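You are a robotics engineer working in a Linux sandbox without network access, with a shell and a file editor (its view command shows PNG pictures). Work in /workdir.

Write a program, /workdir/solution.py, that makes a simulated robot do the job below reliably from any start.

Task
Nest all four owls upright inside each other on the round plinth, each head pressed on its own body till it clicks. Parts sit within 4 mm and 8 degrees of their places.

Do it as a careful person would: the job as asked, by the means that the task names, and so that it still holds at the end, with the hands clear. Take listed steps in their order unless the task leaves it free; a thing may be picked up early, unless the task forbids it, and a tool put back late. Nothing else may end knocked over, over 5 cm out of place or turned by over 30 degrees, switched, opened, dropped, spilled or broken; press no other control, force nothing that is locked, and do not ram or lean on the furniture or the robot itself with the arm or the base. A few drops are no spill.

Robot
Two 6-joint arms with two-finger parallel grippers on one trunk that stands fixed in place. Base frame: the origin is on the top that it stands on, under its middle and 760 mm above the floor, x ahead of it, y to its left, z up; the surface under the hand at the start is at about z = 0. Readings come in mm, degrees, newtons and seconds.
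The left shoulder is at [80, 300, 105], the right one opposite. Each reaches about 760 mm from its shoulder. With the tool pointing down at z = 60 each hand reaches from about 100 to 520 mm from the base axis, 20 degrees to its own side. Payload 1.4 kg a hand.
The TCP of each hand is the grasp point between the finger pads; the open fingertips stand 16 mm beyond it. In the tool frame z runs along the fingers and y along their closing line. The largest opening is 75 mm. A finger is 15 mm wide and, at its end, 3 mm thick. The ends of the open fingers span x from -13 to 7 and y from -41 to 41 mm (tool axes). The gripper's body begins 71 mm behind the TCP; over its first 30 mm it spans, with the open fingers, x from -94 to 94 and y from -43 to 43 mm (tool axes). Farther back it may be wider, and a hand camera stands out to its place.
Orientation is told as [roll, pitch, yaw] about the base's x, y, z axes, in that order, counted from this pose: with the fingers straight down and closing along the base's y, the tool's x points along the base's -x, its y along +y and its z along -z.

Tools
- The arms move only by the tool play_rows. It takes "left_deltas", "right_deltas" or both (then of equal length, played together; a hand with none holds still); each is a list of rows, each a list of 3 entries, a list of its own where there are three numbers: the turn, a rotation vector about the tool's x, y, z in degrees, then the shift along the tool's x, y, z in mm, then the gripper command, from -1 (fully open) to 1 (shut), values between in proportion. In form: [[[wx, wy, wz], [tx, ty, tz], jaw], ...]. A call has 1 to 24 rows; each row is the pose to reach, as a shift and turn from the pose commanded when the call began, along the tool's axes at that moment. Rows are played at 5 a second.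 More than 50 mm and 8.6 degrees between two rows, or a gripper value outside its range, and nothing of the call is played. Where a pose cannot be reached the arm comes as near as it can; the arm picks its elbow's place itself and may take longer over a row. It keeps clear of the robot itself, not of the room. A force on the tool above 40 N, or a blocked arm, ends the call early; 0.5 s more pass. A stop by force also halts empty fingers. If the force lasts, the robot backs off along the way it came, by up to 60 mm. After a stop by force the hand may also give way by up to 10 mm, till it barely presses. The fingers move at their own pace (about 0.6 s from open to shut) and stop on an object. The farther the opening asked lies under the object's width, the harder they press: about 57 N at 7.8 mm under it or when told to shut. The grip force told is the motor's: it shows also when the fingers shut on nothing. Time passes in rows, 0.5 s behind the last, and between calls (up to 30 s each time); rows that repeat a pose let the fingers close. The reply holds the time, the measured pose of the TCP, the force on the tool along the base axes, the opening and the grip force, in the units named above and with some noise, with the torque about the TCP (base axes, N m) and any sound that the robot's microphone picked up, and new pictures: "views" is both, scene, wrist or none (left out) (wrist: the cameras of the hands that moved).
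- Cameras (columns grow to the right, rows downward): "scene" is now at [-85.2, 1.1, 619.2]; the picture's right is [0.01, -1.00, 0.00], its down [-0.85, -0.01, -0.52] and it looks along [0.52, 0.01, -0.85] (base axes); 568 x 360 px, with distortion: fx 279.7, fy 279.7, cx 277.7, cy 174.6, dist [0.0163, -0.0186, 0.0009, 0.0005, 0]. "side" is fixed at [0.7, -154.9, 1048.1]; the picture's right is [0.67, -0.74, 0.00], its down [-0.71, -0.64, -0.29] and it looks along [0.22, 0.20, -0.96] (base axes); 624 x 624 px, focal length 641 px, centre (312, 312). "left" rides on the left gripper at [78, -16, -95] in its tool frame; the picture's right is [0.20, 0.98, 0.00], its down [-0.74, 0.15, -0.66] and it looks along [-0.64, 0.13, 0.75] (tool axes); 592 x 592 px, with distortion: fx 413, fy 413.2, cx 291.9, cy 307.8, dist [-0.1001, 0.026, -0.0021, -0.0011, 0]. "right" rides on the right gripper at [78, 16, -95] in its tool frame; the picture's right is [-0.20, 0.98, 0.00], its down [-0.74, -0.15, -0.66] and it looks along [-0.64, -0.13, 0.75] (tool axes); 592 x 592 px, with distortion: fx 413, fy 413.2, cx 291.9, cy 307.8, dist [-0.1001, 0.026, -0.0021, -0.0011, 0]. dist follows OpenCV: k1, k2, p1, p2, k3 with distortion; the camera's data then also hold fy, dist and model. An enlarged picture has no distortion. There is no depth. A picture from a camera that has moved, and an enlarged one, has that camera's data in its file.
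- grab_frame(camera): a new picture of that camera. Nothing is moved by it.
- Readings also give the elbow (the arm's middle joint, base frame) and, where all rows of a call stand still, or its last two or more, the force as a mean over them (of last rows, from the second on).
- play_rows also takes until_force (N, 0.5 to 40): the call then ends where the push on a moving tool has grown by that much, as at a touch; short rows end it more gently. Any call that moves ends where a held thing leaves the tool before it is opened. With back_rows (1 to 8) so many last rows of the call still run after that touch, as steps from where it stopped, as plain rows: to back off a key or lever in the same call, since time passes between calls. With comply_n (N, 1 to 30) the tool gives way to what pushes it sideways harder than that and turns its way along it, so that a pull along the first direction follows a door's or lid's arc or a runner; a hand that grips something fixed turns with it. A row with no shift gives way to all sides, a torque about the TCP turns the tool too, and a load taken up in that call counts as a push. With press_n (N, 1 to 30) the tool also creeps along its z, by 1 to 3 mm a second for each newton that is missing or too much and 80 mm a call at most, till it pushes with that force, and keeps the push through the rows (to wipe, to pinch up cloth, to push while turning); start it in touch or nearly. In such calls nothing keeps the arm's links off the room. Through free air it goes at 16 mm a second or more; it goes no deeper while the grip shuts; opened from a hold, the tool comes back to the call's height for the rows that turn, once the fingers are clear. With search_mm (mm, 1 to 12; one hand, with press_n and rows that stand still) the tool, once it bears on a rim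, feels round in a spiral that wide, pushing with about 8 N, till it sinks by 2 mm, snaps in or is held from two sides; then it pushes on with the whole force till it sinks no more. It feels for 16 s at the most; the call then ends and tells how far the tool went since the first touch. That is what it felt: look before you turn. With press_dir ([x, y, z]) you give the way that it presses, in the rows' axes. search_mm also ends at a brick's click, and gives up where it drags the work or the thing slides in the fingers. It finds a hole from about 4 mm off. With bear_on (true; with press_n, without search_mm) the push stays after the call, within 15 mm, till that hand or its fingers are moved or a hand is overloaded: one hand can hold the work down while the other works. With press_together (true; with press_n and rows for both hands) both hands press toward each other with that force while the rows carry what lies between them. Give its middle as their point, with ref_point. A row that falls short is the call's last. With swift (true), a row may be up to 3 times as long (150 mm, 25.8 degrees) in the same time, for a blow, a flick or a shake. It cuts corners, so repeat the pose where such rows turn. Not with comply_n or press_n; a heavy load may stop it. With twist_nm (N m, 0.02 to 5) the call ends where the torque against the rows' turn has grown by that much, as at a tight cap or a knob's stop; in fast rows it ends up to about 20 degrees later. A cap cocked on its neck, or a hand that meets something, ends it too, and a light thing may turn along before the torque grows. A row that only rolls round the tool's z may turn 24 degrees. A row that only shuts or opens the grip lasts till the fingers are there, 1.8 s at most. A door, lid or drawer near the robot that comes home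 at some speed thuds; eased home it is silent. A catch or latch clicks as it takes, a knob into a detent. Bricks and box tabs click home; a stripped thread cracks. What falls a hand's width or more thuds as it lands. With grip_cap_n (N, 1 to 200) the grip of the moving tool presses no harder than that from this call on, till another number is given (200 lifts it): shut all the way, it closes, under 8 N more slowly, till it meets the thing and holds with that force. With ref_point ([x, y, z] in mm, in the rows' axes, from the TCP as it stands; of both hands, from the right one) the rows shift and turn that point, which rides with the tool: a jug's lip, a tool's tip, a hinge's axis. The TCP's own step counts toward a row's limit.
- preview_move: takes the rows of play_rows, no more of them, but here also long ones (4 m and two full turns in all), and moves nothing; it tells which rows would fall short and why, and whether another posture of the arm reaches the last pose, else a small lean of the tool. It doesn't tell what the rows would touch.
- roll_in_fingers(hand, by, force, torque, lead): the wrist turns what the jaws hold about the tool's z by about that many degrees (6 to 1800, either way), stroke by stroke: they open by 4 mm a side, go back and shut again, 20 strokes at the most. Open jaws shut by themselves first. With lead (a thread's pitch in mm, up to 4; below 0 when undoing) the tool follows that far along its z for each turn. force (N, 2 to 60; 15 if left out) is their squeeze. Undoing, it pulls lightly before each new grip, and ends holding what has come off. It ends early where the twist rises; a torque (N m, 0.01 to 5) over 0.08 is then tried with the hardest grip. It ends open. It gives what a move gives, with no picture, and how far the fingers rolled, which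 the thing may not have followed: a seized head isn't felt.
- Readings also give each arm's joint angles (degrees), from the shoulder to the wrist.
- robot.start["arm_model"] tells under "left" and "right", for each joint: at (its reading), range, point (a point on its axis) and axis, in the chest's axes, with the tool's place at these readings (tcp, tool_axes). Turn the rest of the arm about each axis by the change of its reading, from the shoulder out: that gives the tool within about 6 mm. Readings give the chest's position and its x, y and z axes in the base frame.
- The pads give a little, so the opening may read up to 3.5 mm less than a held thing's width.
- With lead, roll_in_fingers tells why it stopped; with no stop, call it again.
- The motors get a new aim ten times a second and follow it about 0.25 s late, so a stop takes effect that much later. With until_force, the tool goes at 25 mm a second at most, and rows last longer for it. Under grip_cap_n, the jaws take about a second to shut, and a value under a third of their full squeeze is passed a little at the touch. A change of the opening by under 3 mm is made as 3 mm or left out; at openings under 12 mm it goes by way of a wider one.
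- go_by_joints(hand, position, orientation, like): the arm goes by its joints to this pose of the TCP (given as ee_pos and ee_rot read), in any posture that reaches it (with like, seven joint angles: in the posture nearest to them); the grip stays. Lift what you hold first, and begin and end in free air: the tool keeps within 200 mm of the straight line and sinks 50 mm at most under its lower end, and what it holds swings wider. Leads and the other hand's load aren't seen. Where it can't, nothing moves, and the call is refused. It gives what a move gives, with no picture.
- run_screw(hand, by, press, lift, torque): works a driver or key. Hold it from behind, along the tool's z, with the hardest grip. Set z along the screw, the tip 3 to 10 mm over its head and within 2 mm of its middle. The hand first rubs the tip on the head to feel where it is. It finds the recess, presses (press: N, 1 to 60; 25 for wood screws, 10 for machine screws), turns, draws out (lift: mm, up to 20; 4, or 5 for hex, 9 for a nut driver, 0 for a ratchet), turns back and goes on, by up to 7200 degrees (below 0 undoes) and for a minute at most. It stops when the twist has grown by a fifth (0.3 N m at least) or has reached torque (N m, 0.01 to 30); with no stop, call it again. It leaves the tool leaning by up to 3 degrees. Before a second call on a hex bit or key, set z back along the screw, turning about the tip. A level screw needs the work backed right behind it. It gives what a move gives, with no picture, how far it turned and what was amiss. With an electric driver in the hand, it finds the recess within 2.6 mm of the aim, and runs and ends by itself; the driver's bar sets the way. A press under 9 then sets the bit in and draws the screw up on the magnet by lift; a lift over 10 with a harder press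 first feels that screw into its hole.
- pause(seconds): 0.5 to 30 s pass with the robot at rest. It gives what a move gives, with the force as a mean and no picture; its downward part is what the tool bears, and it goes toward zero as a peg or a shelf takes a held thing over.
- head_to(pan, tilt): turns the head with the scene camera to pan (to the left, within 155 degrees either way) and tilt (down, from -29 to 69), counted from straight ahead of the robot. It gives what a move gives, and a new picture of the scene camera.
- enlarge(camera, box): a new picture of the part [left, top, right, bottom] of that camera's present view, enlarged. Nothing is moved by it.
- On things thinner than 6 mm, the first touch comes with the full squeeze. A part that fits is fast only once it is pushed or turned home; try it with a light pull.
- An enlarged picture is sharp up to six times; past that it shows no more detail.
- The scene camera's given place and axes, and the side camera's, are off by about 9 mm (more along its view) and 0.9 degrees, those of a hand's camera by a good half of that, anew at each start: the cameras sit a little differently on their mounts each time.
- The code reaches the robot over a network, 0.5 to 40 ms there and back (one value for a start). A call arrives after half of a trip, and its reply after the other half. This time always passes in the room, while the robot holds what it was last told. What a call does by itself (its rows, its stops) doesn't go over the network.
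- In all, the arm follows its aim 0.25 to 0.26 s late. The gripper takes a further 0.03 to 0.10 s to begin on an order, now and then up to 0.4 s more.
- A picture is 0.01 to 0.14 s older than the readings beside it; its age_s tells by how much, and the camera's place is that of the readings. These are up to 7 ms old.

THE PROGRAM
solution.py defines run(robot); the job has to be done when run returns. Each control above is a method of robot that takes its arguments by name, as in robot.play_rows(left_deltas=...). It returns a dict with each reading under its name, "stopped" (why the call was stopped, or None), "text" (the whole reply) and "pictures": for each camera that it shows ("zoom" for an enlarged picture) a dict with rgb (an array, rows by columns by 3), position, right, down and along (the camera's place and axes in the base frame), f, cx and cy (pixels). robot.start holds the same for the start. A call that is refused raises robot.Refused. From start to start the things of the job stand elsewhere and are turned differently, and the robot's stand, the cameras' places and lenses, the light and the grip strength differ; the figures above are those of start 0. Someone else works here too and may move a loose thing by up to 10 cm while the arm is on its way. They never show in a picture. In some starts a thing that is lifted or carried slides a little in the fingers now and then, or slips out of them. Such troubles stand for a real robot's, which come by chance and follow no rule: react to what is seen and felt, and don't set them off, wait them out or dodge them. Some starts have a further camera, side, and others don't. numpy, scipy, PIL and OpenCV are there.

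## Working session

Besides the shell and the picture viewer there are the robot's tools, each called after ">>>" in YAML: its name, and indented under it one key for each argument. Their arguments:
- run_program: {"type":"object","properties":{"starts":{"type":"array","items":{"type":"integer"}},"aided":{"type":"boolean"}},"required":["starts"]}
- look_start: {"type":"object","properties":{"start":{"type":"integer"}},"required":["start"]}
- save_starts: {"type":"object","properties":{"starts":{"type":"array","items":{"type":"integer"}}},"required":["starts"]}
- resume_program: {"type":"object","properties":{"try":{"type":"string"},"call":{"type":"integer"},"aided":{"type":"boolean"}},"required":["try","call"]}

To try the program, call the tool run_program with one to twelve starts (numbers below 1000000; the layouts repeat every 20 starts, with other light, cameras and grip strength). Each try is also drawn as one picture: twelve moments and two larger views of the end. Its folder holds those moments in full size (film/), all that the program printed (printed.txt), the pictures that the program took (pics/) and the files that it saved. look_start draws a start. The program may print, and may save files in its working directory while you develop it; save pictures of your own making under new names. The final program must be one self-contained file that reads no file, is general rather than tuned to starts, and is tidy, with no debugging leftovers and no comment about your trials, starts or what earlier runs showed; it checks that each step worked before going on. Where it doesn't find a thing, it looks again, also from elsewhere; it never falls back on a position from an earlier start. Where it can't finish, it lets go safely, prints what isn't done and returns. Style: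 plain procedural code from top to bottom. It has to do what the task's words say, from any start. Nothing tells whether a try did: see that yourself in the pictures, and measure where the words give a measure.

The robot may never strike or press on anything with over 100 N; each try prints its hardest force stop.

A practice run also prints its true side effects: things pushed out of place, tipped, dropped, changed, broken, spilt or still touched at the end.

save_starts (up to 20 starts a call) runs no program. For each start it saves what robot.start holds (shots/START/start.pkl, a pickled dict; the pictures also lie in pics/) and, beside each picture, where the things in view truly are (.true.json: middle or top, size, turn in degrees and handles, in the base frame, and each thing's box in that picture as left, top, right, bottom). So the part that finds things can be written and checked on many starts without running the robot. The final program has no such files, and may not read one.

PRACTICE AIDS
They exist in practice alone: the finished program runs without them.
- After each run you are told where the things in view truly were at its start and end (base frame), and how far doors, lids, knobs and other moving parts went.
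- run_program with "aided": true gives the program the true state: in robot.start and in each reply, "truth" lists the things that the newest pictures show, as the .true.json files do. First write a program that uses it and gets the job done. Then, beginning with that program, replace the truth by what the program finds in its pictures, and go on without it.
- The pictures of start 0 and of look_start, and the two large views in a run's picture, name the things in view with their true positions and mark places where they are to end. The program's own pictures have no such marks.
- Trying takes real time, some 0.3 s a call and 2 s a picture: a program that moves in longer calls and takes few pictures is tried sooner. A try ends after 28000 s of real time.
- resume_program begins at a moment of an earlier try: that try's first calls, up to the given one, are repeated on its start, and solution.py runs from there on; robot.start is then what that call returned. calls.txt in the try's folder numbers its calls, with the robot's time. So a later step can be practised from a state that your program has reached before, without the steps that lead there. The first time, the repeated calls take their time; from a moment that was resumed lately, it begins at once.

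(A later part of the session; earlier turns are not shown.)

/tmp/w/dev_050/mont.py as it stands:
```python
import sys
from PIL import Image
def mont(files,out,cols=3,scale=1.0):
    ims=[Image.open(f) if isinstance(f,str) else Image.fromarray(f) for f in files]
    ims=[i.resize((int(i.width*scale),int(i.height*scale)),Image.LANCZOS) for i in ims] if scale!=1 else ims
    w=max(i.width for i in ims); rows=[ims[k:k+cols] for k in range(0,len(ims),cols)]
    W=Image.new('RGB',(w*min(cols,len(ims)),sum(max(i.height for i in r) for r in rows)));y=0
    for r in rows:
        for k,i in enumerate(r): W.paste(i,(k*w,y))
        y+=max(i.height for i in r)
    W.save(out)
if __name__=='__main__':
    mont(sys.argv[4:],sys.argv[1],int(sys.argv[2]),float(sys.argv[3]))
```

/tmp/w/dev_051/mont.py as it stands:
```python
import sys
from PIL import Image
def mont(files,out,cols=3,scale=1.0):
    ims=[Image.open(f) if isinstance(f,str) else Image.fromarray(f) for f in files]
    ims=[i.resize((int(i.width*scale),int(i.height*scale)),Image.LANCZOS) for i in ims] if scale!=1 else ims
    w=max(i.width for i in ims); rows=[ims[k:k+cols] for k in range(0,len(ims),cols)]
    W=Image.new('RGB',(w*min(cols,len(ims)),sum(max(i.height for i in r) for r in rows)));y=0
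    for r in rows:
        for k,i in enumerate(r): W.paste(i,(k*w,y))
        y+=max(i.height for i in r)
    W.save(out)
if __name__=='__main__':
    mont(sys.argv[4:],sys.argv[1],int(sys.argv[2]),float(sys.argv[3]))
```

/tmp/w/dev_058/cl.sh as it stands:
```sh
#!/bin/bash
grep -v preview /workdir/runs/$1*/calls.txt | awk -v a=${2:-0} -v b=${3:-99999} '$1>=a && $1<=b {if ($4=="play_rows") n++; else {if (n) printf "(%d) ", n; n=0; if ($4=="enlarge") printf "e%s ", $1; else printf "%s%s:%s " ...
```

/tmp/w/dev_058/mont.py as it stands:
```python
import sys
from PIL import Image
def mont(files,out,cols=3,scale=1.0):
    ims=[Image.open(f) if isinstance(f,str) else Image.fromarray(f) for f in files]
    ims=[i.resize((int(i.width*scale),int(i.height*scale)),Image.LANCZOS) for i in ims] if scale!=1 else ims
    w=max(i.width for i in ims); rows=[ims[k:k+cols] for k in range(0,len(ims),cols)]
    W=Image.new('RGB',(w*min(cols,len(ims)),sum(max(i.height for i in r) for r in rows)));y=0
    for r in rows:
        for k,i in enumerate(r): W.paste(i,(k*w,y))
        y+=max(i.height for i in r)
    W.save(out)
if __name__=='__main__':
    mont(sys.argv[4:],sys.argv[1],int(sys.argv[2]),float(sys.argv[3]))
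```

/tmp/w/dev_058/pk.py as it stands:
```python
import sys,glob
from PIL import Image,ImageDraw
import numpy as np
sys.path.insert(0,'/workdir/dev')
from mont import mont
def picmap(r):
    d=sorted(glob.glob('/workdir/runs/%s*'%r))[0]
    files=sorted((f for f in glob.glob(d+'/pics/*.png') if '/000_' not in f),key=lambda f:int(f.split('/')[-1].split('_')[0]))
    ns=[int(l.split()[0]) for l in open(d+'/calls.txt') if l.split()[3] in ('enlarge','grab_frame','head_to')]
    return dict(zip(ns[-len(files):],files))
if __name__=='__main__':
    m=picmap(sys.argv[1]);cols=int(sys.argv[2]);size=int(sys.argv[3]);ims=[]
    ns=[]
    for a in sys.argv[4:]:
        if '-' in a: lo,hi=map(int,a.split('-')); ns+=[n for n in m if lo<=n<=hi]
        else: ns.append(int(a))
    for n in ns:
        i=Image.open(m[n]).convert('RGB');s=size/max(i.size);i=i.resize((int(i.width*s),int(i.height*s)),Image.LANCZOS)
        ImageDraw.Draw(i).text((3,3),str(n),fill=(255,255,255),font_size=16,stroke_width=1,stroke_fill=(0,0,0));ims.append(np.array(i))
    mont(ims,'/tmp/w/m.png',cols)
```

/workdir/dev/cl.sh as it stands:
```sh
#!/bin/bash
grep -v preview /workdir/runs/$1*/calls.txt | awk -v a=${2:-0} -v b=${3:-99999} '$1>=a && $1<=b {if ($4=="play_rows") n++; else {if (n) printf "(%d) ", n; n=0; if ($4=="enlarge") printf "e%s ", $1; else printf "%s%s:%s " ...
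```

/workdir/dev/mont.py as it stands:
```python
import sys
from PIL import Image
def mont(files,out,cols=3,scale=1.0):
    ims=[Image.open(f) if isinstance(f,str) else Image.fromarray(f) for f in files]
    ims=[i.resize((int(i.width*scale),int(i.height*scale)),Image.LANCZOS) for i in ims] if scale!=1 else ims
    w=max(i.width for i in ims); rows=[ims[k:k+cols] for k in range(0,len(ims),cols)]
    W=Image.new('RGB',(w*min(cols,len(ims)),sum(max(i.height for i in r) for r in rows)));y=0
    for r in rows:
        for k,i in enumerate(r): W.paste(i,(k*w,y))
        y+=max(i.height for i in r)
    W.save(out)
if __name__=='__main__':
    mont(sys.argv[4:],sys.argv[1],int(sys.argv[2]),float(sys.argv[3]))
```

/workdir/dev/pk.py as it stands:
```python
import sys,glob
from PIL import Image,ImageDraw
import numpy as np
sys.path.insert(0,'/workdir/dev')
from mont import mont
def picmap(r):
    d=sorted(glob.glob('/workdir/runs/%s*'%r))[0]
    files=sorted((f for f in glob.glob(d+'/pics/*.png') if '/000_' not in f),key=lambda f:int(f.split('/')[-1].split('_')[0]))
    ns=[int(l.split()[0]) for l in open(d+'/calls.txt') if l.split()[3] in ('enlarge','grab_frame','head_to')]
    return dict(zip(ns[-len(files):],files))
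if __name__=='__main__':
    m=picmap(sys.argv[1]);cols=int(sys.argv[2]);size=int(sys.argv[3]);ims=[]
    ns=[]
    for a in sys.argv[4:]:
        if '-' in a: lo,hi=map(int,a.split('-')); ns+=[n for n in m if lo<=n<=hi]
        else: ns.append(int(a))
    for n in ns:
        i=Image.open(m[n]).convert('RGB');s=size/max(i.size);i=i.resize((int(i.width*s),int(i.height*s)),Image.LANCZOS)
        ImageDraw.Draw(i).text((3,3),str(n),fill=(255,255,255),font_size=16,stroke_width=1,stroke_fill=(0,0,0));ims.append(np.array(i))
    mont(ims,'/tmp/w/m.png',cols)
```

View /tmp/w/m.png

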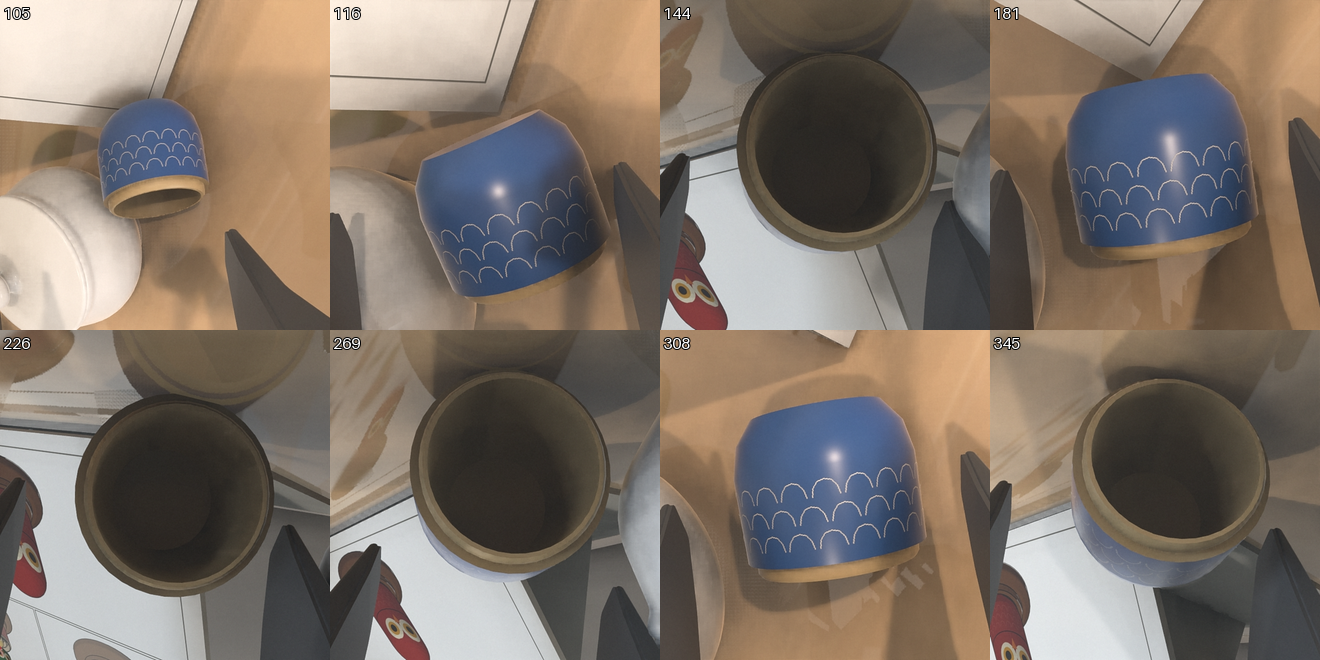

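>>> run_program:
  starts: [6102,6123,6148,6170,6192,6214,6235,6256,6277,6289,6306,6331]

```text
start 6102: the program ran to its end; ended at 451 s after 557 calls; force stops 0; side effects: none; picture: runs/061_start6102/film.png
truly, at the start (base frame, mm): large owl body middle [288.0, -382.0, 32.0], turned 159.0 degrees; medium owl body middle [222.0, -306.0, 28.0], turned 91.0 degrees; small owl body middle [324.0, -242.0, 24.0], turned 10.0 degrees; baby owl middle [209.0, -359.0, 30.0], turned -97.0 degrees; large owl head middle [155.0, 238.0, 31.0], turned 142.0 degrees; medium owl head middle [205.0, 18.0, 30.0], turned 144.0 degrees; small owl head middle [169.0, 142.0, 25.0], turned 12.0 degrees; milk jug middle [395.0, 305.0, 50.0], turned -170.0 degrees; leaflet middle [544.0, -309.0, 133.0], turned -89.0 degrees; kettle middle [457.0, 453.0, 114.0], turned 165.0 degrees; owl body board middle [259.0, -314.0, 4.0], turned -97.0 degrees; teapot lid middle [549.0, 183.0, 129.0], turned 110.0 degrees; kettle lid middle [484.0, 446.0, 215.0], turned to -0.0 degrees (shut 0.0, open 82.0); kettle base middle [487.0, 445.0, 12.0], turned 165.0 degrees; teapot middle [550.0, 180.0, 59.0], turned 110.0 degrees; water jug middle [240.0, 520.0, 105.0], turned 110.0 degrees
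truly, at the end (base frame, mm): large owl body middle [250.0, -90.0, 37.0], turned -140.0 degrees; medium owl body middle [251.0, -90.0, 37.0], turned 98.0 degrees; small owl body middle [251.0, -90.0, 37.0], turned 73.0 degrees; baby owl middle [250.0, -90.0, 47.0], turned 9.0 degrees; large owl head middle [250.0, -90.0, 84.0], turned 66.0 degrees; medium owl head middle [251.0, -90.0, 75.0], turned 144.0 degrees; small owl head middle [251.0, -90.0, 66.0], turned -5.0 degrees; kettle lid middle [484.0, 446.0, 215.0], turned to -0.0 degrees (shut 0.0, open 82.0); water jug middle [240.0, 520.0, 105.0], turned 110.0 degrees; kettle middle [457.0, 453.0, 114.0], turned 165.0 degrees; milk jug middle [395.0, 305.0, 50.0], turned -170.0 degrees; owl body board middle [259.0, -314.0, 4.0], turned -97.0 degrees; poetry book middle [300.0, -610.0, 33.0], turned 85.0 degrees; travel book middle [300.0, -610.0, 12.0], turned 98.0 degrees; kettle switch middle [459.0, 553.0, 38.0], turned to 0.0 degrees (shut 0.0, open 14.0); leaflet middle [544.0, -309.0, 133.0], turned -89.0 degrees
truly, parts that move: kettle lid turns from 0 (shut) to 82 (open) degrees: -0 at the start, -0 to -0 on the way, -0 at the end; kettle switch turns from 0 (shut) to 14 (open) degrees: 0 at the start, 0 to 0 on the way, 0 at the end
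small body: the small body is not where it was
All four owls are nested, and each head has clicked.

start 6123: the program ran to its end; ended at 559 s after 680 calls; force stops 0; side effects: none; picture: runs/061_start6123/film.png
truly, at the start (base frame, mm): large owl body middle [318.0, -263.0, 32.0], turned -21.0 degrees; medium owl body middle [221.0, -150.0, 28.0], turned -111.0 degrees; small owl body middle [325.0, -187.0, 24.0], turned 84.0 degrees; baby owl middle [130.0, -215.0, 12.0], turned -70.0 degrees; large owl head middle [187.0, 240.0, 35.0], turned -90.0 degrees; medium owl head middle [187.0, 87.0, 30.0], turned -90.0 degrees; small owl head middle [201.0, 176.0, 25.0], turned -99.0 degrees; milk jug middle [395.0, 355.0, 50.0], turned -170.0 degrees; leaflet middle [554.0, -252.0, 133.0], turned -93.0 degrees; teapot lid middle [549.0, 233.0, 129.0], turned 110.0 degrees; teapot middle [550.0, 230.0, 59.0], turned 110.0 degrees; owl body board middle [256.0, -225.0, 4.0], turned -84.0 degrees; kettle middle [457.0, 503.0, 114.0], turned 165.0 degrees; kettle lid middle [484.0, 496.0, 215.0], turned to -0.0 degrees (shut 0.0, open 82.0); kettle base middle [487.0, 495.0, 12.0], turned 165.0 degrees; owl head board middle [187.0, 165.0, 4.0], turned -90.0 degrees
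truly, at the end (base frame, mm): large owl body middle [251.0, -40.0, 37.0], turned 33.0 degrees; medium owl body middle [251.0, -40.0, 37.0], turned -89.0 degrees; small owl body middle [251.0, -40.0, 37.0], turned 116.0 degrees; baby owl middle [252.0, -39.0, 47.0], turned 32.0 degrees; large owl head middle [251.0, -40.0, 84.0], turned -165.0 degrees; medium owl head middle [251.0, -40.0, 75.0], turned -88.0 degrees; small owl head middle [251.0, -40.0, 66.0], turned -68.0 degrees; kettle lid middle [484.0, 496.0, 215.0], turned to -0.0 degrees (shut 0.0, open 82.0); water jug middle [240.0, 570.0, 105.0], turned 110.0 degrees; kettle middle [457.0, 503.0, 114.0], turned 165.0 degrees; milk jug middle [395.0, 355.0, 50.0], turned -170.0 degrees; poetry book middle [300.0, -560.0, 33.0], turned 85.0 degrees; travel book middle [300.0, -560.0, 12.0], turned 98.0 degrees; owl body board middle [256.0, -225.0, 4.0], turned -84.0 degrees; teapot lid middle [549.0, 233.0, 129.0], turned 110.0 degrees; kettle switch middle [459.0, 603.0, 38.0], turned to 0.0 degrees (shut 0.0, open 14.0)
truly, parts that move: kettle lid turns from 0 (shut) to 82 (open) degrees: -0 at the start, -0 to -0 on the way, -0 at the end; kettle switch turns from 0 (shut) to 14 (open) degrees: 0 at the start, 0 to 0 on the way, 0 at the end
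baby: the baby is not where it was
All four owls are nested, and each head has clicked.

start 6148: the program ran to its end; ended at 438 s after 535 calls; force stops 0; side effects: none; picture: runs/061_start6148/film.png
truly, at the start (base frame, mm): large owl body middle [333.0, -385.0, 30.0], turned -33.0 degrees; medium owl body middle [155.0, -230.0, 26.0], turned -68.0 degrees; small owl body middle [278.0, -257.0, 24.0], turned 41.0 degrees; baby owl middle [207.0, -377.0, 30.0], turned -42.0 degrees; large owl head middle [211.0, 192.0, 35.0], turned -113.0 degrees; medium owl head middle [187.0, 37.0, 30.0], turned -90.0 degrees; small owl head middle [167.0, 118.0, 25.0], turned 82.0 degrees; milk jug middle [395.0, 305.0, 50.0], turned -170.0 degrees; leaflet middle [530.0, -318.0, 133.0], turned -90.0 degrees; kettle middle [457.0, 453.0, 114.0], turned 165.0 degrees; owl body board middle [250.0, -285.0, 4.0], turned -90.0 degrees; teapot lid middle [549.0, 183.0, 129.0], turned 110.0 degrees; kettle lid middle [484.0, 446.0, 215.0], turned to -0.0 degrees (shut 0.0, open 82.0); kettle base middle [487.0, 445.0, 12.0], turned 165.0 degrees; teapot middle [550.0, 180.0, 59.0], turned 110.0 degrees; water jug middle [240.0, 520.0, 105.0], turned 110.0 degrees
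truly, at the end (base frame, mm): large owl body middle [250.0, -90.0, 37.0], turned 41.0 degrees; medium owl body middle [250.0, -90.0, 37.0], turned -18.0 degrees; small owl body middle [249.0, -91.0, 37.0], turned 71.0 degrees; baby owl middle [249.0, -92.0, 47.0], turned 67.0 degrees; large owl head middle [250.0, -90.0, 84.0], turned -173.0 degrees; medium owl head middle [250.0, -90.0, 75.0], turned -91.0 degrees; small owl head middle [249.0, -91.0, 66.0], turned 70.0 degrees; kettle lid middle [484.0, 446.0, 215.0], turned to -0.0 degrees (shut 0.0, open 82.0); water jug middle [240.0, 520.0, 105.0], turned 110.0 degrees; kettle middle [457.0, 453.0, 114.0], turned 165.0 degrees; owl body board middle [250.0, -285.0, 4.0], turned -90.0 degrees; poetry book middle [300.0, -610.0, 33.0], turned 85.0 degrees; leaflet middle [530.0, -318.0, 133.0], turned -90.0 degrees; milk jug middle [395.0, 305.0, 50.0], turned -170.0 degrees; travel book middle [300.0, -610.0, 12.0], turned 98.0 degrees; kettle switch middle [459.0, 553.0, 38.0], turned to 0.0 degrees (shut 0.0, open 14.0)
truly, parts that move: kettle lid turns from 0 (shut) to 82 (open) degrees: -0 at the start, -0 to -0 on the way, -0 at the end; kettle switch turns from 0 (shut) to 14 (open) degrees: 0 at the start, 0 to 0 on the way, 0 at the end
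All four owls are nested, and each head has clicked.

start 6170: the program ran to its end; ended at 417 s after 510 calls; force stops 0; side effects: none; picture: runs/061_start6170/film.png
truly, at the start (base frame, mm): large owl body middle [337.0, -407.0, 30.0], turned -45.0 degrees; medium owl body middle [181.0, -318.0, 28.0], turned -164.0 degrees; small owl body middle [311.0, -241.0, 18.0], turned -163.0 degrees; baby owl middle [196.0, -405.0, 30.0], turned -139.0 degrees; large owl head middle [192.0, 131.0, 35.0], turned -110.0 degrees; medium owl head middle [183.0, -34.0, 30.0], turned -83.0 degrees; small owl head middle [164.0, 21.0, 25.0], turned -72.0 degrees; milk jug middle [395.0, 255.0, 50.0], turned -170.0 degrees; poetry book middle [300.0, -660.0, 33.0], turned 85.0 degrees; travel book middle [300.0, -660.0, 12.0], turned 98.0 degrees; teapot lid middle [549.0, 133.0, 129.0], turned 110.0 degrees; kettle middle [457.0, 403.0, 114.0], turned 165.0 degrees; teapot middle [550.0, 130.0, 59.0], turned 110.0 degrees; kettle lid middle [484.0, 396.0, 215.0], turned to -0.0 degrees (shut 0.0, open 82.0); kettle base middle [487.0, 395.0, 12.0], turned 165.0 degrees; water jug middle [240.0, 470.0, 105.0], turned 110.0 degrees
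truly, at the end (base frame, mm): large owl body middle [250.0, -140.0, 37.0], turned 3.0 degrees; medium owl body middle [251.0, -140.0, 37.0], turned -61.0 degrees; small owl body middle [251.0, -140.0, 37.0], turned 85.0 degrees; baby owl middle [251.0, -140.0, 47.0], turned -33.0 degrees; large owl head middle [250.0, -140.0, 84.0], turned -139.0 degrees; medium owl head middle [251.0, -140.0, 75.0], turned -96.0 degrees; small owl head middle [251.0, -140.0, 66.0], turned -72.0 degrees; kettle lid middle [484.0, 396.0, 215.0], turned to -0.0 degrees (shut 0.0, open 82.0); water jug middle [240.0, 470.0, 105.0], turned 110.0 degrees; kettle middle [457.0, 403.0, 114.0], turned 165.0 degrees; owl body board middle [250.0, -367.0, 4.0], turned -88.0 degrees; kettle switch middle [459.0, 503.0, 38.0], turned to 0.0 degrees (shut 0.0, open 14.0); milk jug middle [395.0, 255.0, 50.0], turned -170.0 degrees; poetry book middle [300.0, -660.0, 33.0], turned 85.0 degrees; leaflet middle [568.0, -354.0, 133.0], turned -87.0 degrees; travel book middle [300.0, -660.0, 12.0], turned 98.0 degrees
truly, parts that move: kettle lid turns from 0 (shut) to 82 (open) degrees: -0 at the start, -0 to -0 on the way, -0 at the end; kettle switch turns from 0 (shut) to 14 (open) degrees: 0 at the start, 0 to 0 on the way, 0 at the end
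All four owls are nested, and each head has clicked.

start 6192: the program ran to its end; ended at 481 s after 574 calls; force stops 0; side effects: none; picture: runs/061_start6192/film.png
truly, at the start (base frame, mm): large owl body middle [226.0, -429.0, 32.0], turned 106.0 degrees; medium owl body middle [189.0, -302.0, 28.0], turned -106.0 degrees; small owl body middle [279.0, -304.0, 24.0], turned 3.0 degrees; baby owl middle [208.0, -205.0, 12.0], turned 0.0 degrees; large owl head middle [218.0, 168.0, 32.0], turned -132.0 degrees; medium owl head middle [192.0, -46.0, 30.0], turned 21.0 degrees; small owl head middle [153.0, 49.0, 25.0], turned 116.0 degrees; milk jug middle [395.0, 255.0, 50.0], turned -170.0 degrees; leaflet middle [578.0, -351.0, 133.0], turned -94.0 degrees; owl body board middle [257.0, -336.0, 4.0], turned -83.0 degrees; teapot lid middle [549.0, 133.0, 129.0], turned 110.0 degrees; kettle middle [457.0, 403.0, 114.0], turned 165.0 degrees; teapot middle [550.0, 130.0, 59.0], turned 110.0 degrees; kettle lid middle [484.0, 396.0, 215.0], turned to -0.0 degrees (shut 0.0, open 82.0); kettle base middle [487.0, 395.0, 12.0], turned 165.0 degrees; owl plinth middle [250.0, -140.0, 9.0], turned -90.0 degrees
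truly, at the end (base frame, mm): large owl body middle [250.0, -140.0, 37.0], turned -162.0 degrees; medium owl body middle [250.0, -140.0, 37.0], turned -28.0 degrees; small owl body middle [250.0, -141.0, 37.0], turned 97.0 degrees; baby owl middle [250.0, -141.0, 47.0], turned -110.0 degrees; large owl head middle [250.0, -140.0, 84.0], turned 155.0 degrees; medium owl head middle [250.0, -140.0, 75.0], turned -6.0 degrees; small owl head middle [250.0, -141.0, 66.0], turned 123.0 degrees; kettle lid middle [484.0, 396.0, 215.0], turned to -0.0 degrees (shut 0.0, open 82.0); water jug middle [240.0, 470.0, 105.0], turned 110.0 degrees; kettle middle [457.0, 403.0, 114.0], turned 165.0 degrees; owl body board middle [257.0, -336.0, 4.0], turned -83.0 degrees; kettle switch middle [459.0, 503.0, 38.0], turned to 0.0 degrees (shut 0.0, open 14.0); milk jug middle [395.0, 255.0, 50.0], turned -170.0 degrees; poetry book middle [300.0, -660.0, 33.0], turned 85.0 degrees; leaflet middle [578.0, -351.0, 133.0], turned -94.0 degrees; travel book middle [300.0, -660.0, 12.0], turned 98.0 degrees
truly, parts that move: kettle lid turns from 0 (shut) to 82 (open) degrees: -0 at the start, -0 to -0 on the way, -0 at the end; kettle switch turns from 0 (shut) to 14 (open) degrees: 0 at the start, 0 to 0 on the way, 0 at the end
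small body: the small body is not where it was
All four owls are nested, and each head has clicked.

start 6214: the program ran to its end; ended at 624 s after 745 calls; force stops 0; side effects: none; picture: runs/061_start6214/film.png
truly, at the start (base frame, mm): large owl body middle [316.0, -177.0, 32.0], turned 156.0 degrees; medium owl body middle [160.0, -213.0, 24.0], turned 89.0 degrees; small owl body middle [183.0, -143.0, 24.0], turned -170.0 degrees; baby owl middle [229.0, -168.0, 30.0], turned 93.0 degrees; large owl head middle [196.0, 254.0, 35.0], turned -77.0 degrees; medium owl head middle [227.0, 67.0, 28.0], turned 21.0 degrees; small owl head middle [144.0, 158.0, 23.0], turned 42.0 degrees; milk jug middle [395.0, 355.0, 50.0], turned -170.0 degrees; teapot lid middle [549.0, 233.0, 129.0], turned 110.0 degrees; leaflet middle [565.0, -241.0, 133.0], turned -90.0 degrees; teapot middle [550.0, 230.0, 59.0], turned 110.0 degrees; owl body board middle [250.0, -235.0, 4.0], turned -90.0 degrees; kettle middle [457.0, 503.0, 114.0], turned 165.0 degrees; kettle lid middle [484.0, 496.0, 215.0], turned to -0.0 degrees (shut 0.0, open 82.0); kettle base middle [487.0, 495.0, 12.0], turned 165.0 degrees; owl head board middle [187.0, 165.0, 4.0], turned -90.0 degrees
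truly, at the end (base frame, mm): large owl body middle [251.0, -40.0, 37.0], turned -176.0 degrees; medium owl body middle [251.0, -40.0, 37.0], turned -110.0 degrees; small owl body middle [251.0, -39.0, 37.0], turned -120.0 degrees; baby owl middle [251.0, -41.0, 47.0], turned 123.0 degrees; large owl head middle [251.0, -40.0, 84.0], turned -28.0 degrees; medium owl head middle [251.0, -40.0, 75.0], turned 24.0 degrees; small owl head middle [251.0, -39.0, 66.0], turned -20.0 degrees; kettle lid middle [484.0, 496.0, 215.0], turned to -0.0 degrees (shut 0.0, open 82.0); water jug middle [240.0, 570.0, 105.0], turned 110.0 degrees; kettle middle [457.0, 503.0, 114.0], turned 165.0 degrees; poetry book middle [300.0, -560.0, 33.0], turned 85.0 degrees; milk jug middle [395.0, 355.0, 50.0], turned -170.0 degrees; travel book middle [300.0, -560.0, 12.0], turned 98.0 degrees; owl body board middle [250.0, -235.0, 4.0], turned -90.0 degrees; kettle switch middle [459.0, 603.0, 38.0], turned to 0.0 degrees (shut 0.0, open 14.0); teapot lid middle [549.0, 233.0, 129.0], turned 110.0 degrees
truly, parts that move: kettle lid turns from 0 (shut) to 82 (open) degrees: -0 at the start, -0 to -0 on the way, -0 at the end; kettle switch turns from 0 (shut) to 14 (open) degrees: 0 at the start, 0 to 0 on the way, 0 at the end
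medium body: the left arm stopped: stopped in row 10 (left hand): the held thing left the tool; the commanded pose is now the measured one
medium head: the left arm stopped: stopped in row 8 (left hand): the held thing left the tool; the commanded pose is now the measured one
medium head: something is in the way of the left hand
large head: the left arm stopped: stopped in row 5 (left hand): the held thing left the tool; the commanded pose is now the measured one
All four owls are nested, and each head has clicked.

start 6235: the program ran to its end; ended at 430 s after 507 calls; force stops 0; side effects: none; picture: runs/061_start6235/film.png
truly, at the start (base frame, mm): large owl body middle [341.0, -219.0, 32.0], turned 100.0 degrees; medium owl body middle [240.0, -198.0, 28.0], turned -121.0 degrees; small owl body middle [329.0, -57.0, 24.0], turned -101.0 degrees; baby owl middle [372.0, -136.0, 30.0], turned -132.0 degrees; large owl head middle [189.0, 386.0, 31.0], turned -109.0 degrees; medium owl head middle [254.0, 196.0, 30.0], turned -63.0 degrees; small owl head middle [224.0, 277.0, 25.0], turned -84.0 degrees; milk jug middle [445.0, 455.0, 50.0], turned -170.0 degrees; poetry book middle [350.0, -460.0, 33.0], turned 85.0 degrees; owl head board middle [237.0, 265.0, 4.0], turned -90.0 degrees; travel book middle [350.0, -460.0, 12.0], turned 98.0 degrees; teapot lid middle [599.0, 333.0, 129.0], turned 110.0 degrees; sugar bowl lid middle [530.0, 130.0, 76.0], turned 90.0 degrees; teapot middle [600.0, 330.0, 59.0], turned 110.0 degrees; owl body board middle [303.0, -132.0, 4.0], turned -91.0 degrees; sugar bowl middle [530.0, 130.0, 33.0], turned 90.0 degrees
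truly, at the end (base frame, mm): large owl body middle [300.0, 59.0, 37.0], turned 136.0 degrees; medium owl body middle [299.0, 59.0, 37.0], turned -89.0 degrees; small owl body middle [299.0, 59.0, 37.0], turned -92.0 degrees; baby owl middle [298.0, 59.0, 47.0], turned -120.0 degrees; large owl head middle [300.0, 59.0, 84.0], turned 132.0 degrees; medium owl head middle [299.0, 59.0, 75.0], turned -79.0 degrees; small owl head middle [299.0, 59.0, 66.0], turned -164.0 degrees; poetry book middle [350.0, -460.0, 33.0], turned 85.0 degrees; kettle lid middle [534.0, 596.0, 215.0], turned to -0.0 degrees (shut 0.0, open 82.0); travel book middle [350.0, -460.0, 12.0], turned 98.0 degrees; water jug middle [290.0, 670.0, 105.0], turned 110.0 degrees; milk jug middle [445.0, 455.0, 50.0], turned -170.0 degrees; owl head board middle [237.0, 265.0, 4.0], turned -90.0 degrees; kettle middle [507.0, 603.0, 114.0], turned 165.0 degrees; teapot lid middle [599.0, 333.0, 129.0], turned 110.0 degrees
truly, parts that move: kettle lid turns from 0 (shut) to 82 (open) degrees: -0 at the start, -0 to -0 on the way, -0 at the end
All four owls are nested, and each head has clicked.

start 6256: the program ran to its end; ended at 453 s after 558 calls; force stops 0; side effects: none; picture: runs/061_start6256/film.png
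truly, at the start (base frame, mm): large owl body middle [257.0, -140.0, 32.0], turned -77.0 degrees; medium owl body middle [274.0, 33.0, 28.0], turned -46.0 degrees; small owl body middle [408.0, -88.0, 18.0], turned -81.0 degrees; baby owl middle [261.0, -41.0, 30.0], turned 175.0 degrees; large owl head middle [212.0, 440.0, 35.0], turned -86.0 degrees; medium owl head middle [223.0, 287.0, 30.0], turned -86.0 degrees; small owl head middle [218.0, 359.0, 25.0], turned -86.0 degrees; poetry book middle [350.0, -360.0, 33.0], turned 85.0 degrees; travel book middle [350.0, -360.0, 12.0], turned 98.0 degrees; sugar bowl lid middle [530.0, 230.0, 76.0], turned 90.0 degrees; sugar bowl middle [530.0, 230.0, 33.0], turned 90.0 degrees; owl plinth middle [300.0, 160.0, 9.0], turned -90.0 degrees; owl head board middle [217.0, 365.0, 4.0], turned -86.0 degrees; teapot lid middle [599.0, 433.0, 129.0], turned 110.0 degrees; teapot middle [600.0, 430.0, 59.0], turned 110.0 degrees; milk jug middle [445.0, 555.0, 50.0], turned -170.0 degrees
truly, at the end (base frame, mm): large owl body middle [299.0, 160.0, 37.0], turned -61.0 degrees; medium owl body middle [299.0, 159.0, 37.0], turned -32.0 degrees; small owl body middle [299.0, 160.0, 37.0], turned 57.0 degrees; baby owl middle [299.0, 159.0, 47.0], turned -155.0 degrees; large owl head middle [299.0, 160.0, 84.0], turned -161.0 degrees; medium owl head middle [299.0, 159.0, 75.0], turned -145.0 degrees; poetry book middle [350.0, -360.0, 33.0], turned 85.0 degrees; travel book middle [350.0, -360.0, 12.0], turned 98.0 degrees; owl head board middle [217.0, 365.0, 4.0], turned -86.0 degrees; milk jug middle [445.0, 555.0, 50.0], turned -170.0 degrees; kettle lid middle [534.0, 696.0, 215.0], turned to -0.0 degrees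 (shut 0.0, open 82.0); teapot lid middle [599.0, 433.0, 129.0], turned 110.0 degrees; napkin middle [329.0, -640.0, 2.0], its own corners [[437.0, -734.0, 1.0], [437.0, -728.0, 2.0], [430.0, -730.0, 3.0], [427.0, -733.0, 4.0]], 26% lying open; water jug middle [290.0, 770.0, 105.0], turned 110.0 degrees; sugar bowl lid middle [530.0, 230.0, 76.0], turned 90.0 degrees; owl plinth middle [300.0, 160.0, 9.0], turned -90.0 degrees
truly, parts that move: kettle lid turns from 0 (shut) to 82 (open) degrees: -0 at the start, -0 to -0 on the way, -0 at the end
All four owls are nested, and each head has clicked.

start 6277: the program ran to its end; ended at 534 s after 628 calls; force stops 0; side effects: none; picture: runs/061_start6277/film.png
truly, at the start (base frame, mm): large owl body middle [311.0, -239.0, 30.0], turned 170.0 degrees; medium owl body middle [196.0, -28.0, 25.0], turned -58.0 degrees; small owl body middle [295.0, -46.0, 24.0], turned 47.0 degrees; baby owl middle [240.0, -172.0, 30.0], turned -78.0 degrees; large owl head middle [235.0, 356.0, 32.0], turned 155.0 degrees; medium owl head middle [187.0, 187.0, 30.0], turned -90.0 degrees; small owl head middle [144.0, 252.0, 23.0], turned -6.0 degrees; teapot lid middle [549.0, 333.0, 129.0], turned 110.0 degrees; teapot middle [550.0, 330.0, 59.0], turned 110.0 degrees; milk jug middle [395.0, 455.0, 50.0], turned -170.0 degrees; sugar bowl lid middle [480.0, 130.0, 76.0], turned 90.0 degrees; leaflet middle [550.0, -165.0, 133.0], turned -88.0 degrees; sugar bowl middle [480.0, 130.0, 33.0], turned 90.0 degrees; poetry book middle [300.0, -460.0, 33.0], turned 85.0 degrees; travel book middle [300.0, -460.0, 12.0], turned 98.0 degrees; owl head board middle [187.0, 265.0, 4.0], turned -90.0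 degrees
truly, at the end (base frame, mm): large owl body middle [251.0, 61.0, 37.0], turned -115.0 degrees; medium owl body middle [251.0, 61.0, 37.0], turned -72.0 degrees; small owl body middle [251.0, 62.0, 37.0], turned 59.0 degrees; baby owl middle [251.0, 62.0, 47.0], turned -49.0 degrees; large owl head middle [251.0, 61.0, 84.0], turned 80.0 degrees; medium owl head middle [251.0, 61.0, 75.0], turned -137.0 degrees; small owl head middle [251.0, 62.0, 66.0], turned -155.0 degrees; kettle lid middle [484.0, 596.0, 215.0], turned to -0.0 degrees (shut 0.0, open 82.0); poetry book middle [300.0, -460.0, 33.0], turned 85.0 degrees; milk jug middle [395.0, 455.0, 50.0], turned -170.0 degrees; travel book middle [300.0, -460.0, 12.0], turned 98.0 degrees; water jug middle [240.0, 670.0, 105.0], turned 110.0 degrees; teapot lid middle [549.0, 333.0, 129.0], turned 110.0 degrees; kettle middle [457.0, 603.0, 114.0], turned 165.0 degrees; owl head board middle [187.0, 265.0, 4.0], turned -90.0 degrees; teapot middle [550.0, 330.0, 59.0], turned 110.0 degrees
truly, parts that move: kettle lid turns from 0 (shut) to 82 (open) degrees: -0 at the start, -0 to -0 on the way, -0 at the end
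small head: the left arm stopped: stopped in row 3 (left hand): the held thing left the tool; the commanded pose is now the measured one
All four owls are nested, and each head has clicked.

start 6289: the program ran to its end; ended at 524 s after 588 calls; force stops 0; side effects: none; picture: runs/061_start6289/film.png
truly, at the start (base frame, mm): large owl body middle [318.0, -315.0, 32.0], turned 88.0 degrees; medium owl body middle [301.0, -150.0, 28.0], turned -14.0 degrees; small owl body middle [330.0, -234.0, 24.0], turned 92.0 degrees; baby owl middle [410.0, -222.0, 12.0], turned -94.0 degrees; large owl head middle [261.0, 286.0, 32.0], turned -80.0 degrees; medium owl head middle [245.0, 44.0, 27.0], turned 89.0 degrees; small owl head middle [214.0, 192.0, 25.0], turned -58.0 degrees; milk jug middle [445.0, 355.0, 50.0], turned -170.0 degrees; owl body board middle [300.0, -235.0, 4.0], turned -90.0 degrees; leaflet middle [582.0, -283.0, 133.0], turned -89.0 degrees; teapot lid middle [599.0, 233.0, 129.0], turned 110.0 degrees; teapot middle [600.0, 230.0, 59.0], turned 110.0 degrees; owl head board middle [230.0, 166.0, 4.0], turned -95.0 degrees; kettle middle [507.0, 503.0, 114.0], turned 165.0 degrees; kettle base middle [537.0, 495.0, 12.0], turned 165.0 degrees; poetry book middle [350.0, -560.0, 33.0], turned 85.0 degrees
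truly, at the end (base frame, mm): large owl body middle [300.0, -41.0, 37.0], turned 122.0 degrees; medium owl body middle [300.0, -40.0, 37.0], turned -35.0 degrees; small owl body middle [300.0, -40.0, 37.0], turned 108.0 degrees; baby owl middle [299.0, -39.0, 47.0], turned -9.0 degrees; large owl head middle [300.0, -41.0, 84.0], turned -156.0 degrees; medium owl head middle [300.0, -41.0, 75.0], turned 90.0 degrees; small owl head middle [300.0, -40.0, 66.0], turned -106.0 degrees; water jug middle [290.0, 570.0, 105.0], turned 110.0 degrees; kettle lid middle [534.0, 496.0, 215.0], turned to -0.0 degrees (shut 0.0, open 82.0); milk jug middle [445.0, 355.0, 50.0], turned -170.0 degrees; poetry book middle [350.0, -560.0, 33.0], turned 85.0 degrees; kettle middle [507.0, 503.0, 114.0], turned 165.0 degrees; travel book middle [350.0, -560.0, 12.0], turned 98.0 degrees; owl body board middle [300.0, -235.0, 4.0], turned -90.0 degrees; kettle switch middle [509.0, 603.0, 38.0], turned to 0.0 degrees (shut 0.0, open 14.0); owl head board middle [230.0, 166.0, 4.0], turned -95.0 degrees
truly, parts that move: kettle lid turns from 0 (shut) to 82 (open) degrees: -0 at the start, -0 to -0 on the way, -0 at the end; kettle switch turns from 0 (shut) to 14 (open) degrees: 0 at the start, 0 to 0 on the way, 0 at the end
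medium body: the right arm stopped: stopped in row 5 (right hand): the held thing left the tool; the commanded pose is now the measured one
All four owls are nested, and each head has clicked.

start 6306: the program ran to its end; ended at 538 s after 627 calls; force stops 0; side effects: none; picture: runs/061_start6306/film.png
truly, at the start (base frame, mm): large owl body middle [380.0, -316.0, 32.0], turned 24.0 degrees; medium owl body middle [246.0, -203.0, 28.0], turned 146.0 degrees; small owl body middle [308.0, -126.0, 19.0], turned -17.0 degrees; baby owl middle [264.0, -319.0, 30.0], turned -134.0 degrees; large owl head middle [276.0, 255.0, 33.0], turned 159.0 degrees; medium owl head middle [250.0, 49.0, 28.0], turned -148.0 degrees; small owl head middle [231.0, 159.0, 25.0], turned -91.0 degrees; milk jug middle [445.0, 355.0, 50.0], turned -170.0 degrees; owl body board middle [309.0, -236.0, 4.0], turned -92.0 degrees; leaflet middle [585.0, -265.0, 133.0], turned -88.0 degrees; teapot lid middle [599.0, 233.0, 129.0], turned 110.0 degrees; teapot middle [600.0, 230.0, 59.0], turned 110.0 degrees; kettle middle [507.0, 503.0, 114.0], turned 165.0 degrees; owl head board middle [231.0, 165.0, 4.0], turned -91.0 degrees; kettle base middle [537.0, 495.0, 12.0], turned 165.0 degrees; poetry book middle [350.0, -560.0, 33.0], turned 85.0 degrees
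truly, at the end (base frame, mm): large owl body middle [299.0, -40.0, 37.0], turned 2.0 degrees; medium owl body middle [299.0, -39.0, 37.0], turned 160.0 degrees; small owl body middle [298.0, -39.0, 37.0], turned -47.0 degrees; baby owl middle [298.0, -39.0, 47.0], turned -29.0 degrees; large owl head middle [299.0, -40.0, 84.0], turned 98.0 degrees; medium owl head middle [299.0, -39.0, 75.0], turned -150.0 degrees; small owl head middle [298.0, -40.0, 66.0], turned -126.0 degrees; water jug middle [290.0, 570.0, 105.0], turned 110.0 degrees; kettle lid middle [534.0, 496.0, 215.0], turned to -0.0 degrees (shut 0.0, open 82.0); poetry book middle [350.0, -560.0, 33.0], turned 85.0 degrees; milk jug middle [445.0, 355.0, 50.0], turned -170.0 degrees; kettle middle [507.0, 503.0, 114.0], turned 165.0 degrees; travel book middle [350.0, -560.0, 12.0], turned 98.0 degrees; owl body board middle [309.0, -236.0, 4.0], turned -92.0 degrees; leaflet middle [585.0, -265.0, 133.0], turned -88.0 degrees; kettle switch middle [509.0, 603.0, 38.0], turned to 0.0 degrees (shut 0.0, open 14.0)
truly, parts that move: kettle lid turns from 0 (shut) to 82 (open) degrees: -0 at the start, -0 to -0 on the way, -0 at the end; kettle switch turns from 0 (shut) to 14 (open) degrees: 0 at the start, 0 to 0 on the way, 0 at the end
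large body: the right arm stopped: stopped in row 6 (right hand): the held thing left the tool; the commanded pose is now the measured one
All four owls are nested, and each head has clicked.

start 6331: the program ran to its end; ended at 395 s after 492 calls; force stops 0; side effects: none; picture: runs/061_start6331/film.png
truly, at the start (base frame, mm): large owl body middle [271.0, -248.0, 32.0], turned 159.0 degrees; medium owl body middle [211.0, -128.0, 24.0], turned 173.0 degrees; small owl body middle [340.0, -140.0, 24.0], turned -90.0 degrees; baby owl middle [278.0, -159.0, 30.0], turned -103.0 degrees; large owl head middle [258.0, 300.0, 35.0], turned -173.0 degrees; medium owl head middle [264.0, 101.0, 27.0], turned 31.0 degrees; small owl head middle [188.0, 232.0, 22.0], turned -31.0 degrees; milk jug middle [445.0, 405.0, 50.0], turned -170.0 degrees; owl body board middle [300.0, -185.0, 4.0], turned -90.0 degrees; teapot lid middle [599.0, 283.0, 129.0], turned 110.0 degrees; owl head board middle [237.0, 215.0, 4.0], turned -90.0 degrees; teapot middle [600.0, 280.0, 59.0], turned 110.0 degrees; leaflet middle [602.0, -199.0, 133.0], turned -92.0 degrees; poetry book middle [350.0, -510.0, 33.0], turned 85.0 degrees; travel book middle [350.0, -510.0, 12.0], turned 98.0 degrees; sugar bowl lid middle [530.0, 80.0, 76.0], turned 90.0 degrees
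truly, at the end (base frame, mm): large owl body middle [300.0, 10.0, 37.0], turned -171.0 degrees; medium owl body middle [300.0, 10.0, 37.0], turned 127.0 degrees; small owl body middle [300.0, 11.0, 37.0], turned -74.0 degrees; baby owl middle [299.0, 11.0, 47.0], turned -88.0 degrees; large owl head middle [300.0, 10.0, 84.0], turned 129.0 degrees; medium owl head middle [300.0, 10.0, 75.0], turned 32.0 degrees; small owl head middle [300.0, 11.0, 66.0], turned -106.0 degrees; kettle lid middle [534.0, 546.0, 215.0], turned to -0.0 degrees (shut 0.0, open 82.0); water jug middle [290.0, 620.0, 105.0], turned 110.0 degrees; poetry book middle [350.0, -510.0, 33.0], turned 85.0 degrees; travel book middle [350.0, -510.0, 12.0], turned 98.0 degrees; milk jug middle [445.0, 405.0, 50.0], turned -170.0 degrees; kettle middle [507.0, 553.0, 114.0], turned 165.0 degrees; owl head board middle [237.0, 215.0, 4.0], turned -90.0 degrees; owl body board middle [300.0, -185.0, 4.0], turned -90.0 degrees; teapot lid middle [599.0, 283.0, 129.0], turned 110.0 degrees
truly, parts that move: kettle lid turns from 0 (shut) to 82 (open) degrees: -0 at the start, -0 to -0 on the way, -0 at the end
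All four owls are nested, and each head has clicked.
```

```bash
cd /workdir; dev/cl.sh 061_start6256 250 560 | cut -c1-400
```

```text
(3) e253 (6) e261 (1) 264:go 
237s 265:he e266 e267 e268 e269 (1) e274 (1) e278 (4) e283 (4) e288 (2) e294 (1) e296 (5) e302 (3) e306 (4) e311 (6) e319 (1) 322:go 
281s 323:he e324 e325 e326 e327 (1) e332 (1) e336 (2) e339 (6) e346 (2) e352 (1) e354 (3) e358 (2) e361 (2) e364 (2) e367 (6) e375 (2) e378 (1) e380 (12) e394 (1) 397:go 
336s 398:he e399 e400 e401 e402 (1) e407 (1) e411 (2) e414 (4) e419 (2) e425 (1) e427 (2) e430 (5) e436 (1) e438 (3) e442 (6) e450 (2) e453 (1) e455 (17) e474 (1) 477:go 
394s 478:he e479 e480 e481 e482 e483 (1) e488 (1) e492 (2) e495 (3) e499 (2) e505 (1) e507 (3) e511 (4) e516 (2) e519 (1) e521 (6) e529 (2) e532 (1) e534 (19) e555 (1) 558:go 
```

```bash
cd /workdir; python dev/pk.py 061_start6256 5 280 319 394 427 474 555
```

```text
(no output)
```

View /tmp/w/m.png

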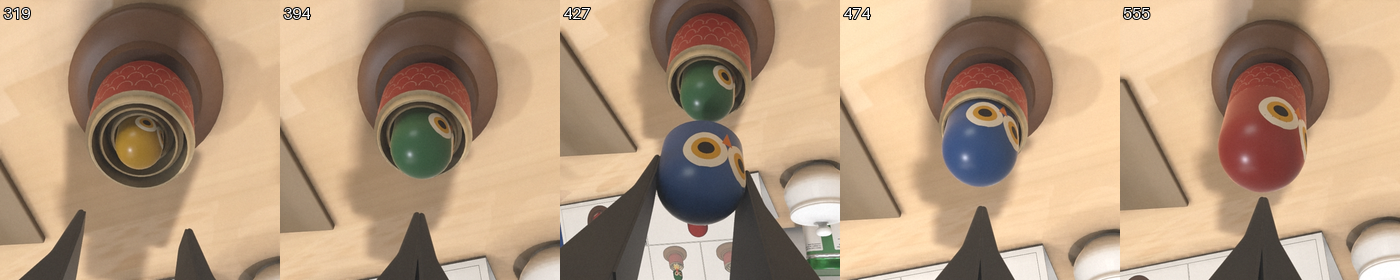

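```bash
cd /workdir; cmp solution.py runs/061_start6331/solution.py && echo "identical to tested file"; python - <<'E'
import ast,re,collections
src=open('solution.py').read(); t=ast.parse(src)
loads=collections.Counter(n.id for n in ast.walk(t) if isinstance(n,ast.Name) and isinstance(n.ctx,ast.Load))
top=[]
for n in t.body:
    if isinstance(n,(ast.FunctionDef,ast.ClassDef)): top.append(n.name)
    elif isinstance(n,ast.Assign): top+=[x.id for g in n.targets for x in ast.walk(g) if isinstance(x,ast.Name)]
    elif isinstance(n,(ast.Import,ast.ImportFrom)): top+=[a.asname or a.name for a in n.names]
print('unused top-level:',[x for x in top if not loads[x]], 'dups:',[k for k,c in collections.Counter(top).items() if c>1])
import builtins
for f in [n for n in t.body if isinstance(n,ast.FunctionDef)]:
    st={n.id for n in ast.walk(f) if isinstance(n,ast.Name) and isinstance(n.ctx,ast.Store)}|{a.arg for n in ast.walk(f) if isinstance(n,ast.arguments) for a in n.args+[x for x in (n.vararg,n.kwarg) if x]}|{n.name for n in ast.walk(f) if isinstance(n,ast.FunctionDef) and n is not f}
    ld={n.id for n in ast.walk(f) if isinstance(n,ast.Name) and isinstance(n.ctx,ast.Load)}
    if st-ld-{'_'}: print('unused in',f.name,st-ld-{'_'})
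    und=ld-st-set(top)-set(dir(builtins))
    if und: print('undefined in',f.name,und)
print('long lines',sum(len(l)>120 for l in src.split('\n')))
E
grep -n -i -E "open\(|pickle|truth|imwrite|sleep|trial run|debug|start [0-9]|TODO" solution.py; tail -c 120 solution.py | cat -A | tail -5
echo; echo "tries: $(ls -d runs/058_* runs/060_* runs/061_* | wc -l)"
echo "done: $(grep -l 'All four' runs/058_*/printed.txt runs/06[01]_*/printed.txt | wc -l)"
echo "tries with slip: $(grep -l 'held thing left' runs/058_*/printed.txt runs/06[01]_*/printed.txt | wc -l); slips: $(cat runs/058_*/printed.txt runs/06[01]_*/printed.txt | grep -c 'held thing left')"
echo "not where it was: $(grep -l 'not where it was' runs/058_*/printed.txt runs/06[01]_*/printed.txt | wc -l)"
grep -H -v -E "All four|held thing left|not where it was" runs/058_*/printed.txt runs/06[01]_*/printed.txt
```

```text
identical to tested file
unused top-level: [] dups: []
undefined in recover {'trouble'}
undefined in nest_part {'trouble'}
undefined in run {'trouble'}
long lines 0
.askew)$
    print('Not done: ' + ', '.join(left) if left else 'All four owls are nested, and each head has clicked.')$
$
$

tries: 36
done: 36
tries with slip: 9; slips: 14
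not where it was: 7
runs/060_start5023/printed.txt:medium body: the medium body has moved
runs/060_start5023/printed.txt:medium body: the fingers do not get round the medium body
runs/060_start5023/printed.txt:medium body: the fingers do not get round the medium body
runs/060_start5023/printed.txt:medium body: the fingers do not get round the medium body
runs/060_start5023/printed.txt:medium body: the fingers do not get round the medium body
runs/060_start5184/printed.txt:large head: the right arm stopped: out of reach
runs/061_start6214/printed.txt:medium head: something is in the way of the left hand
```

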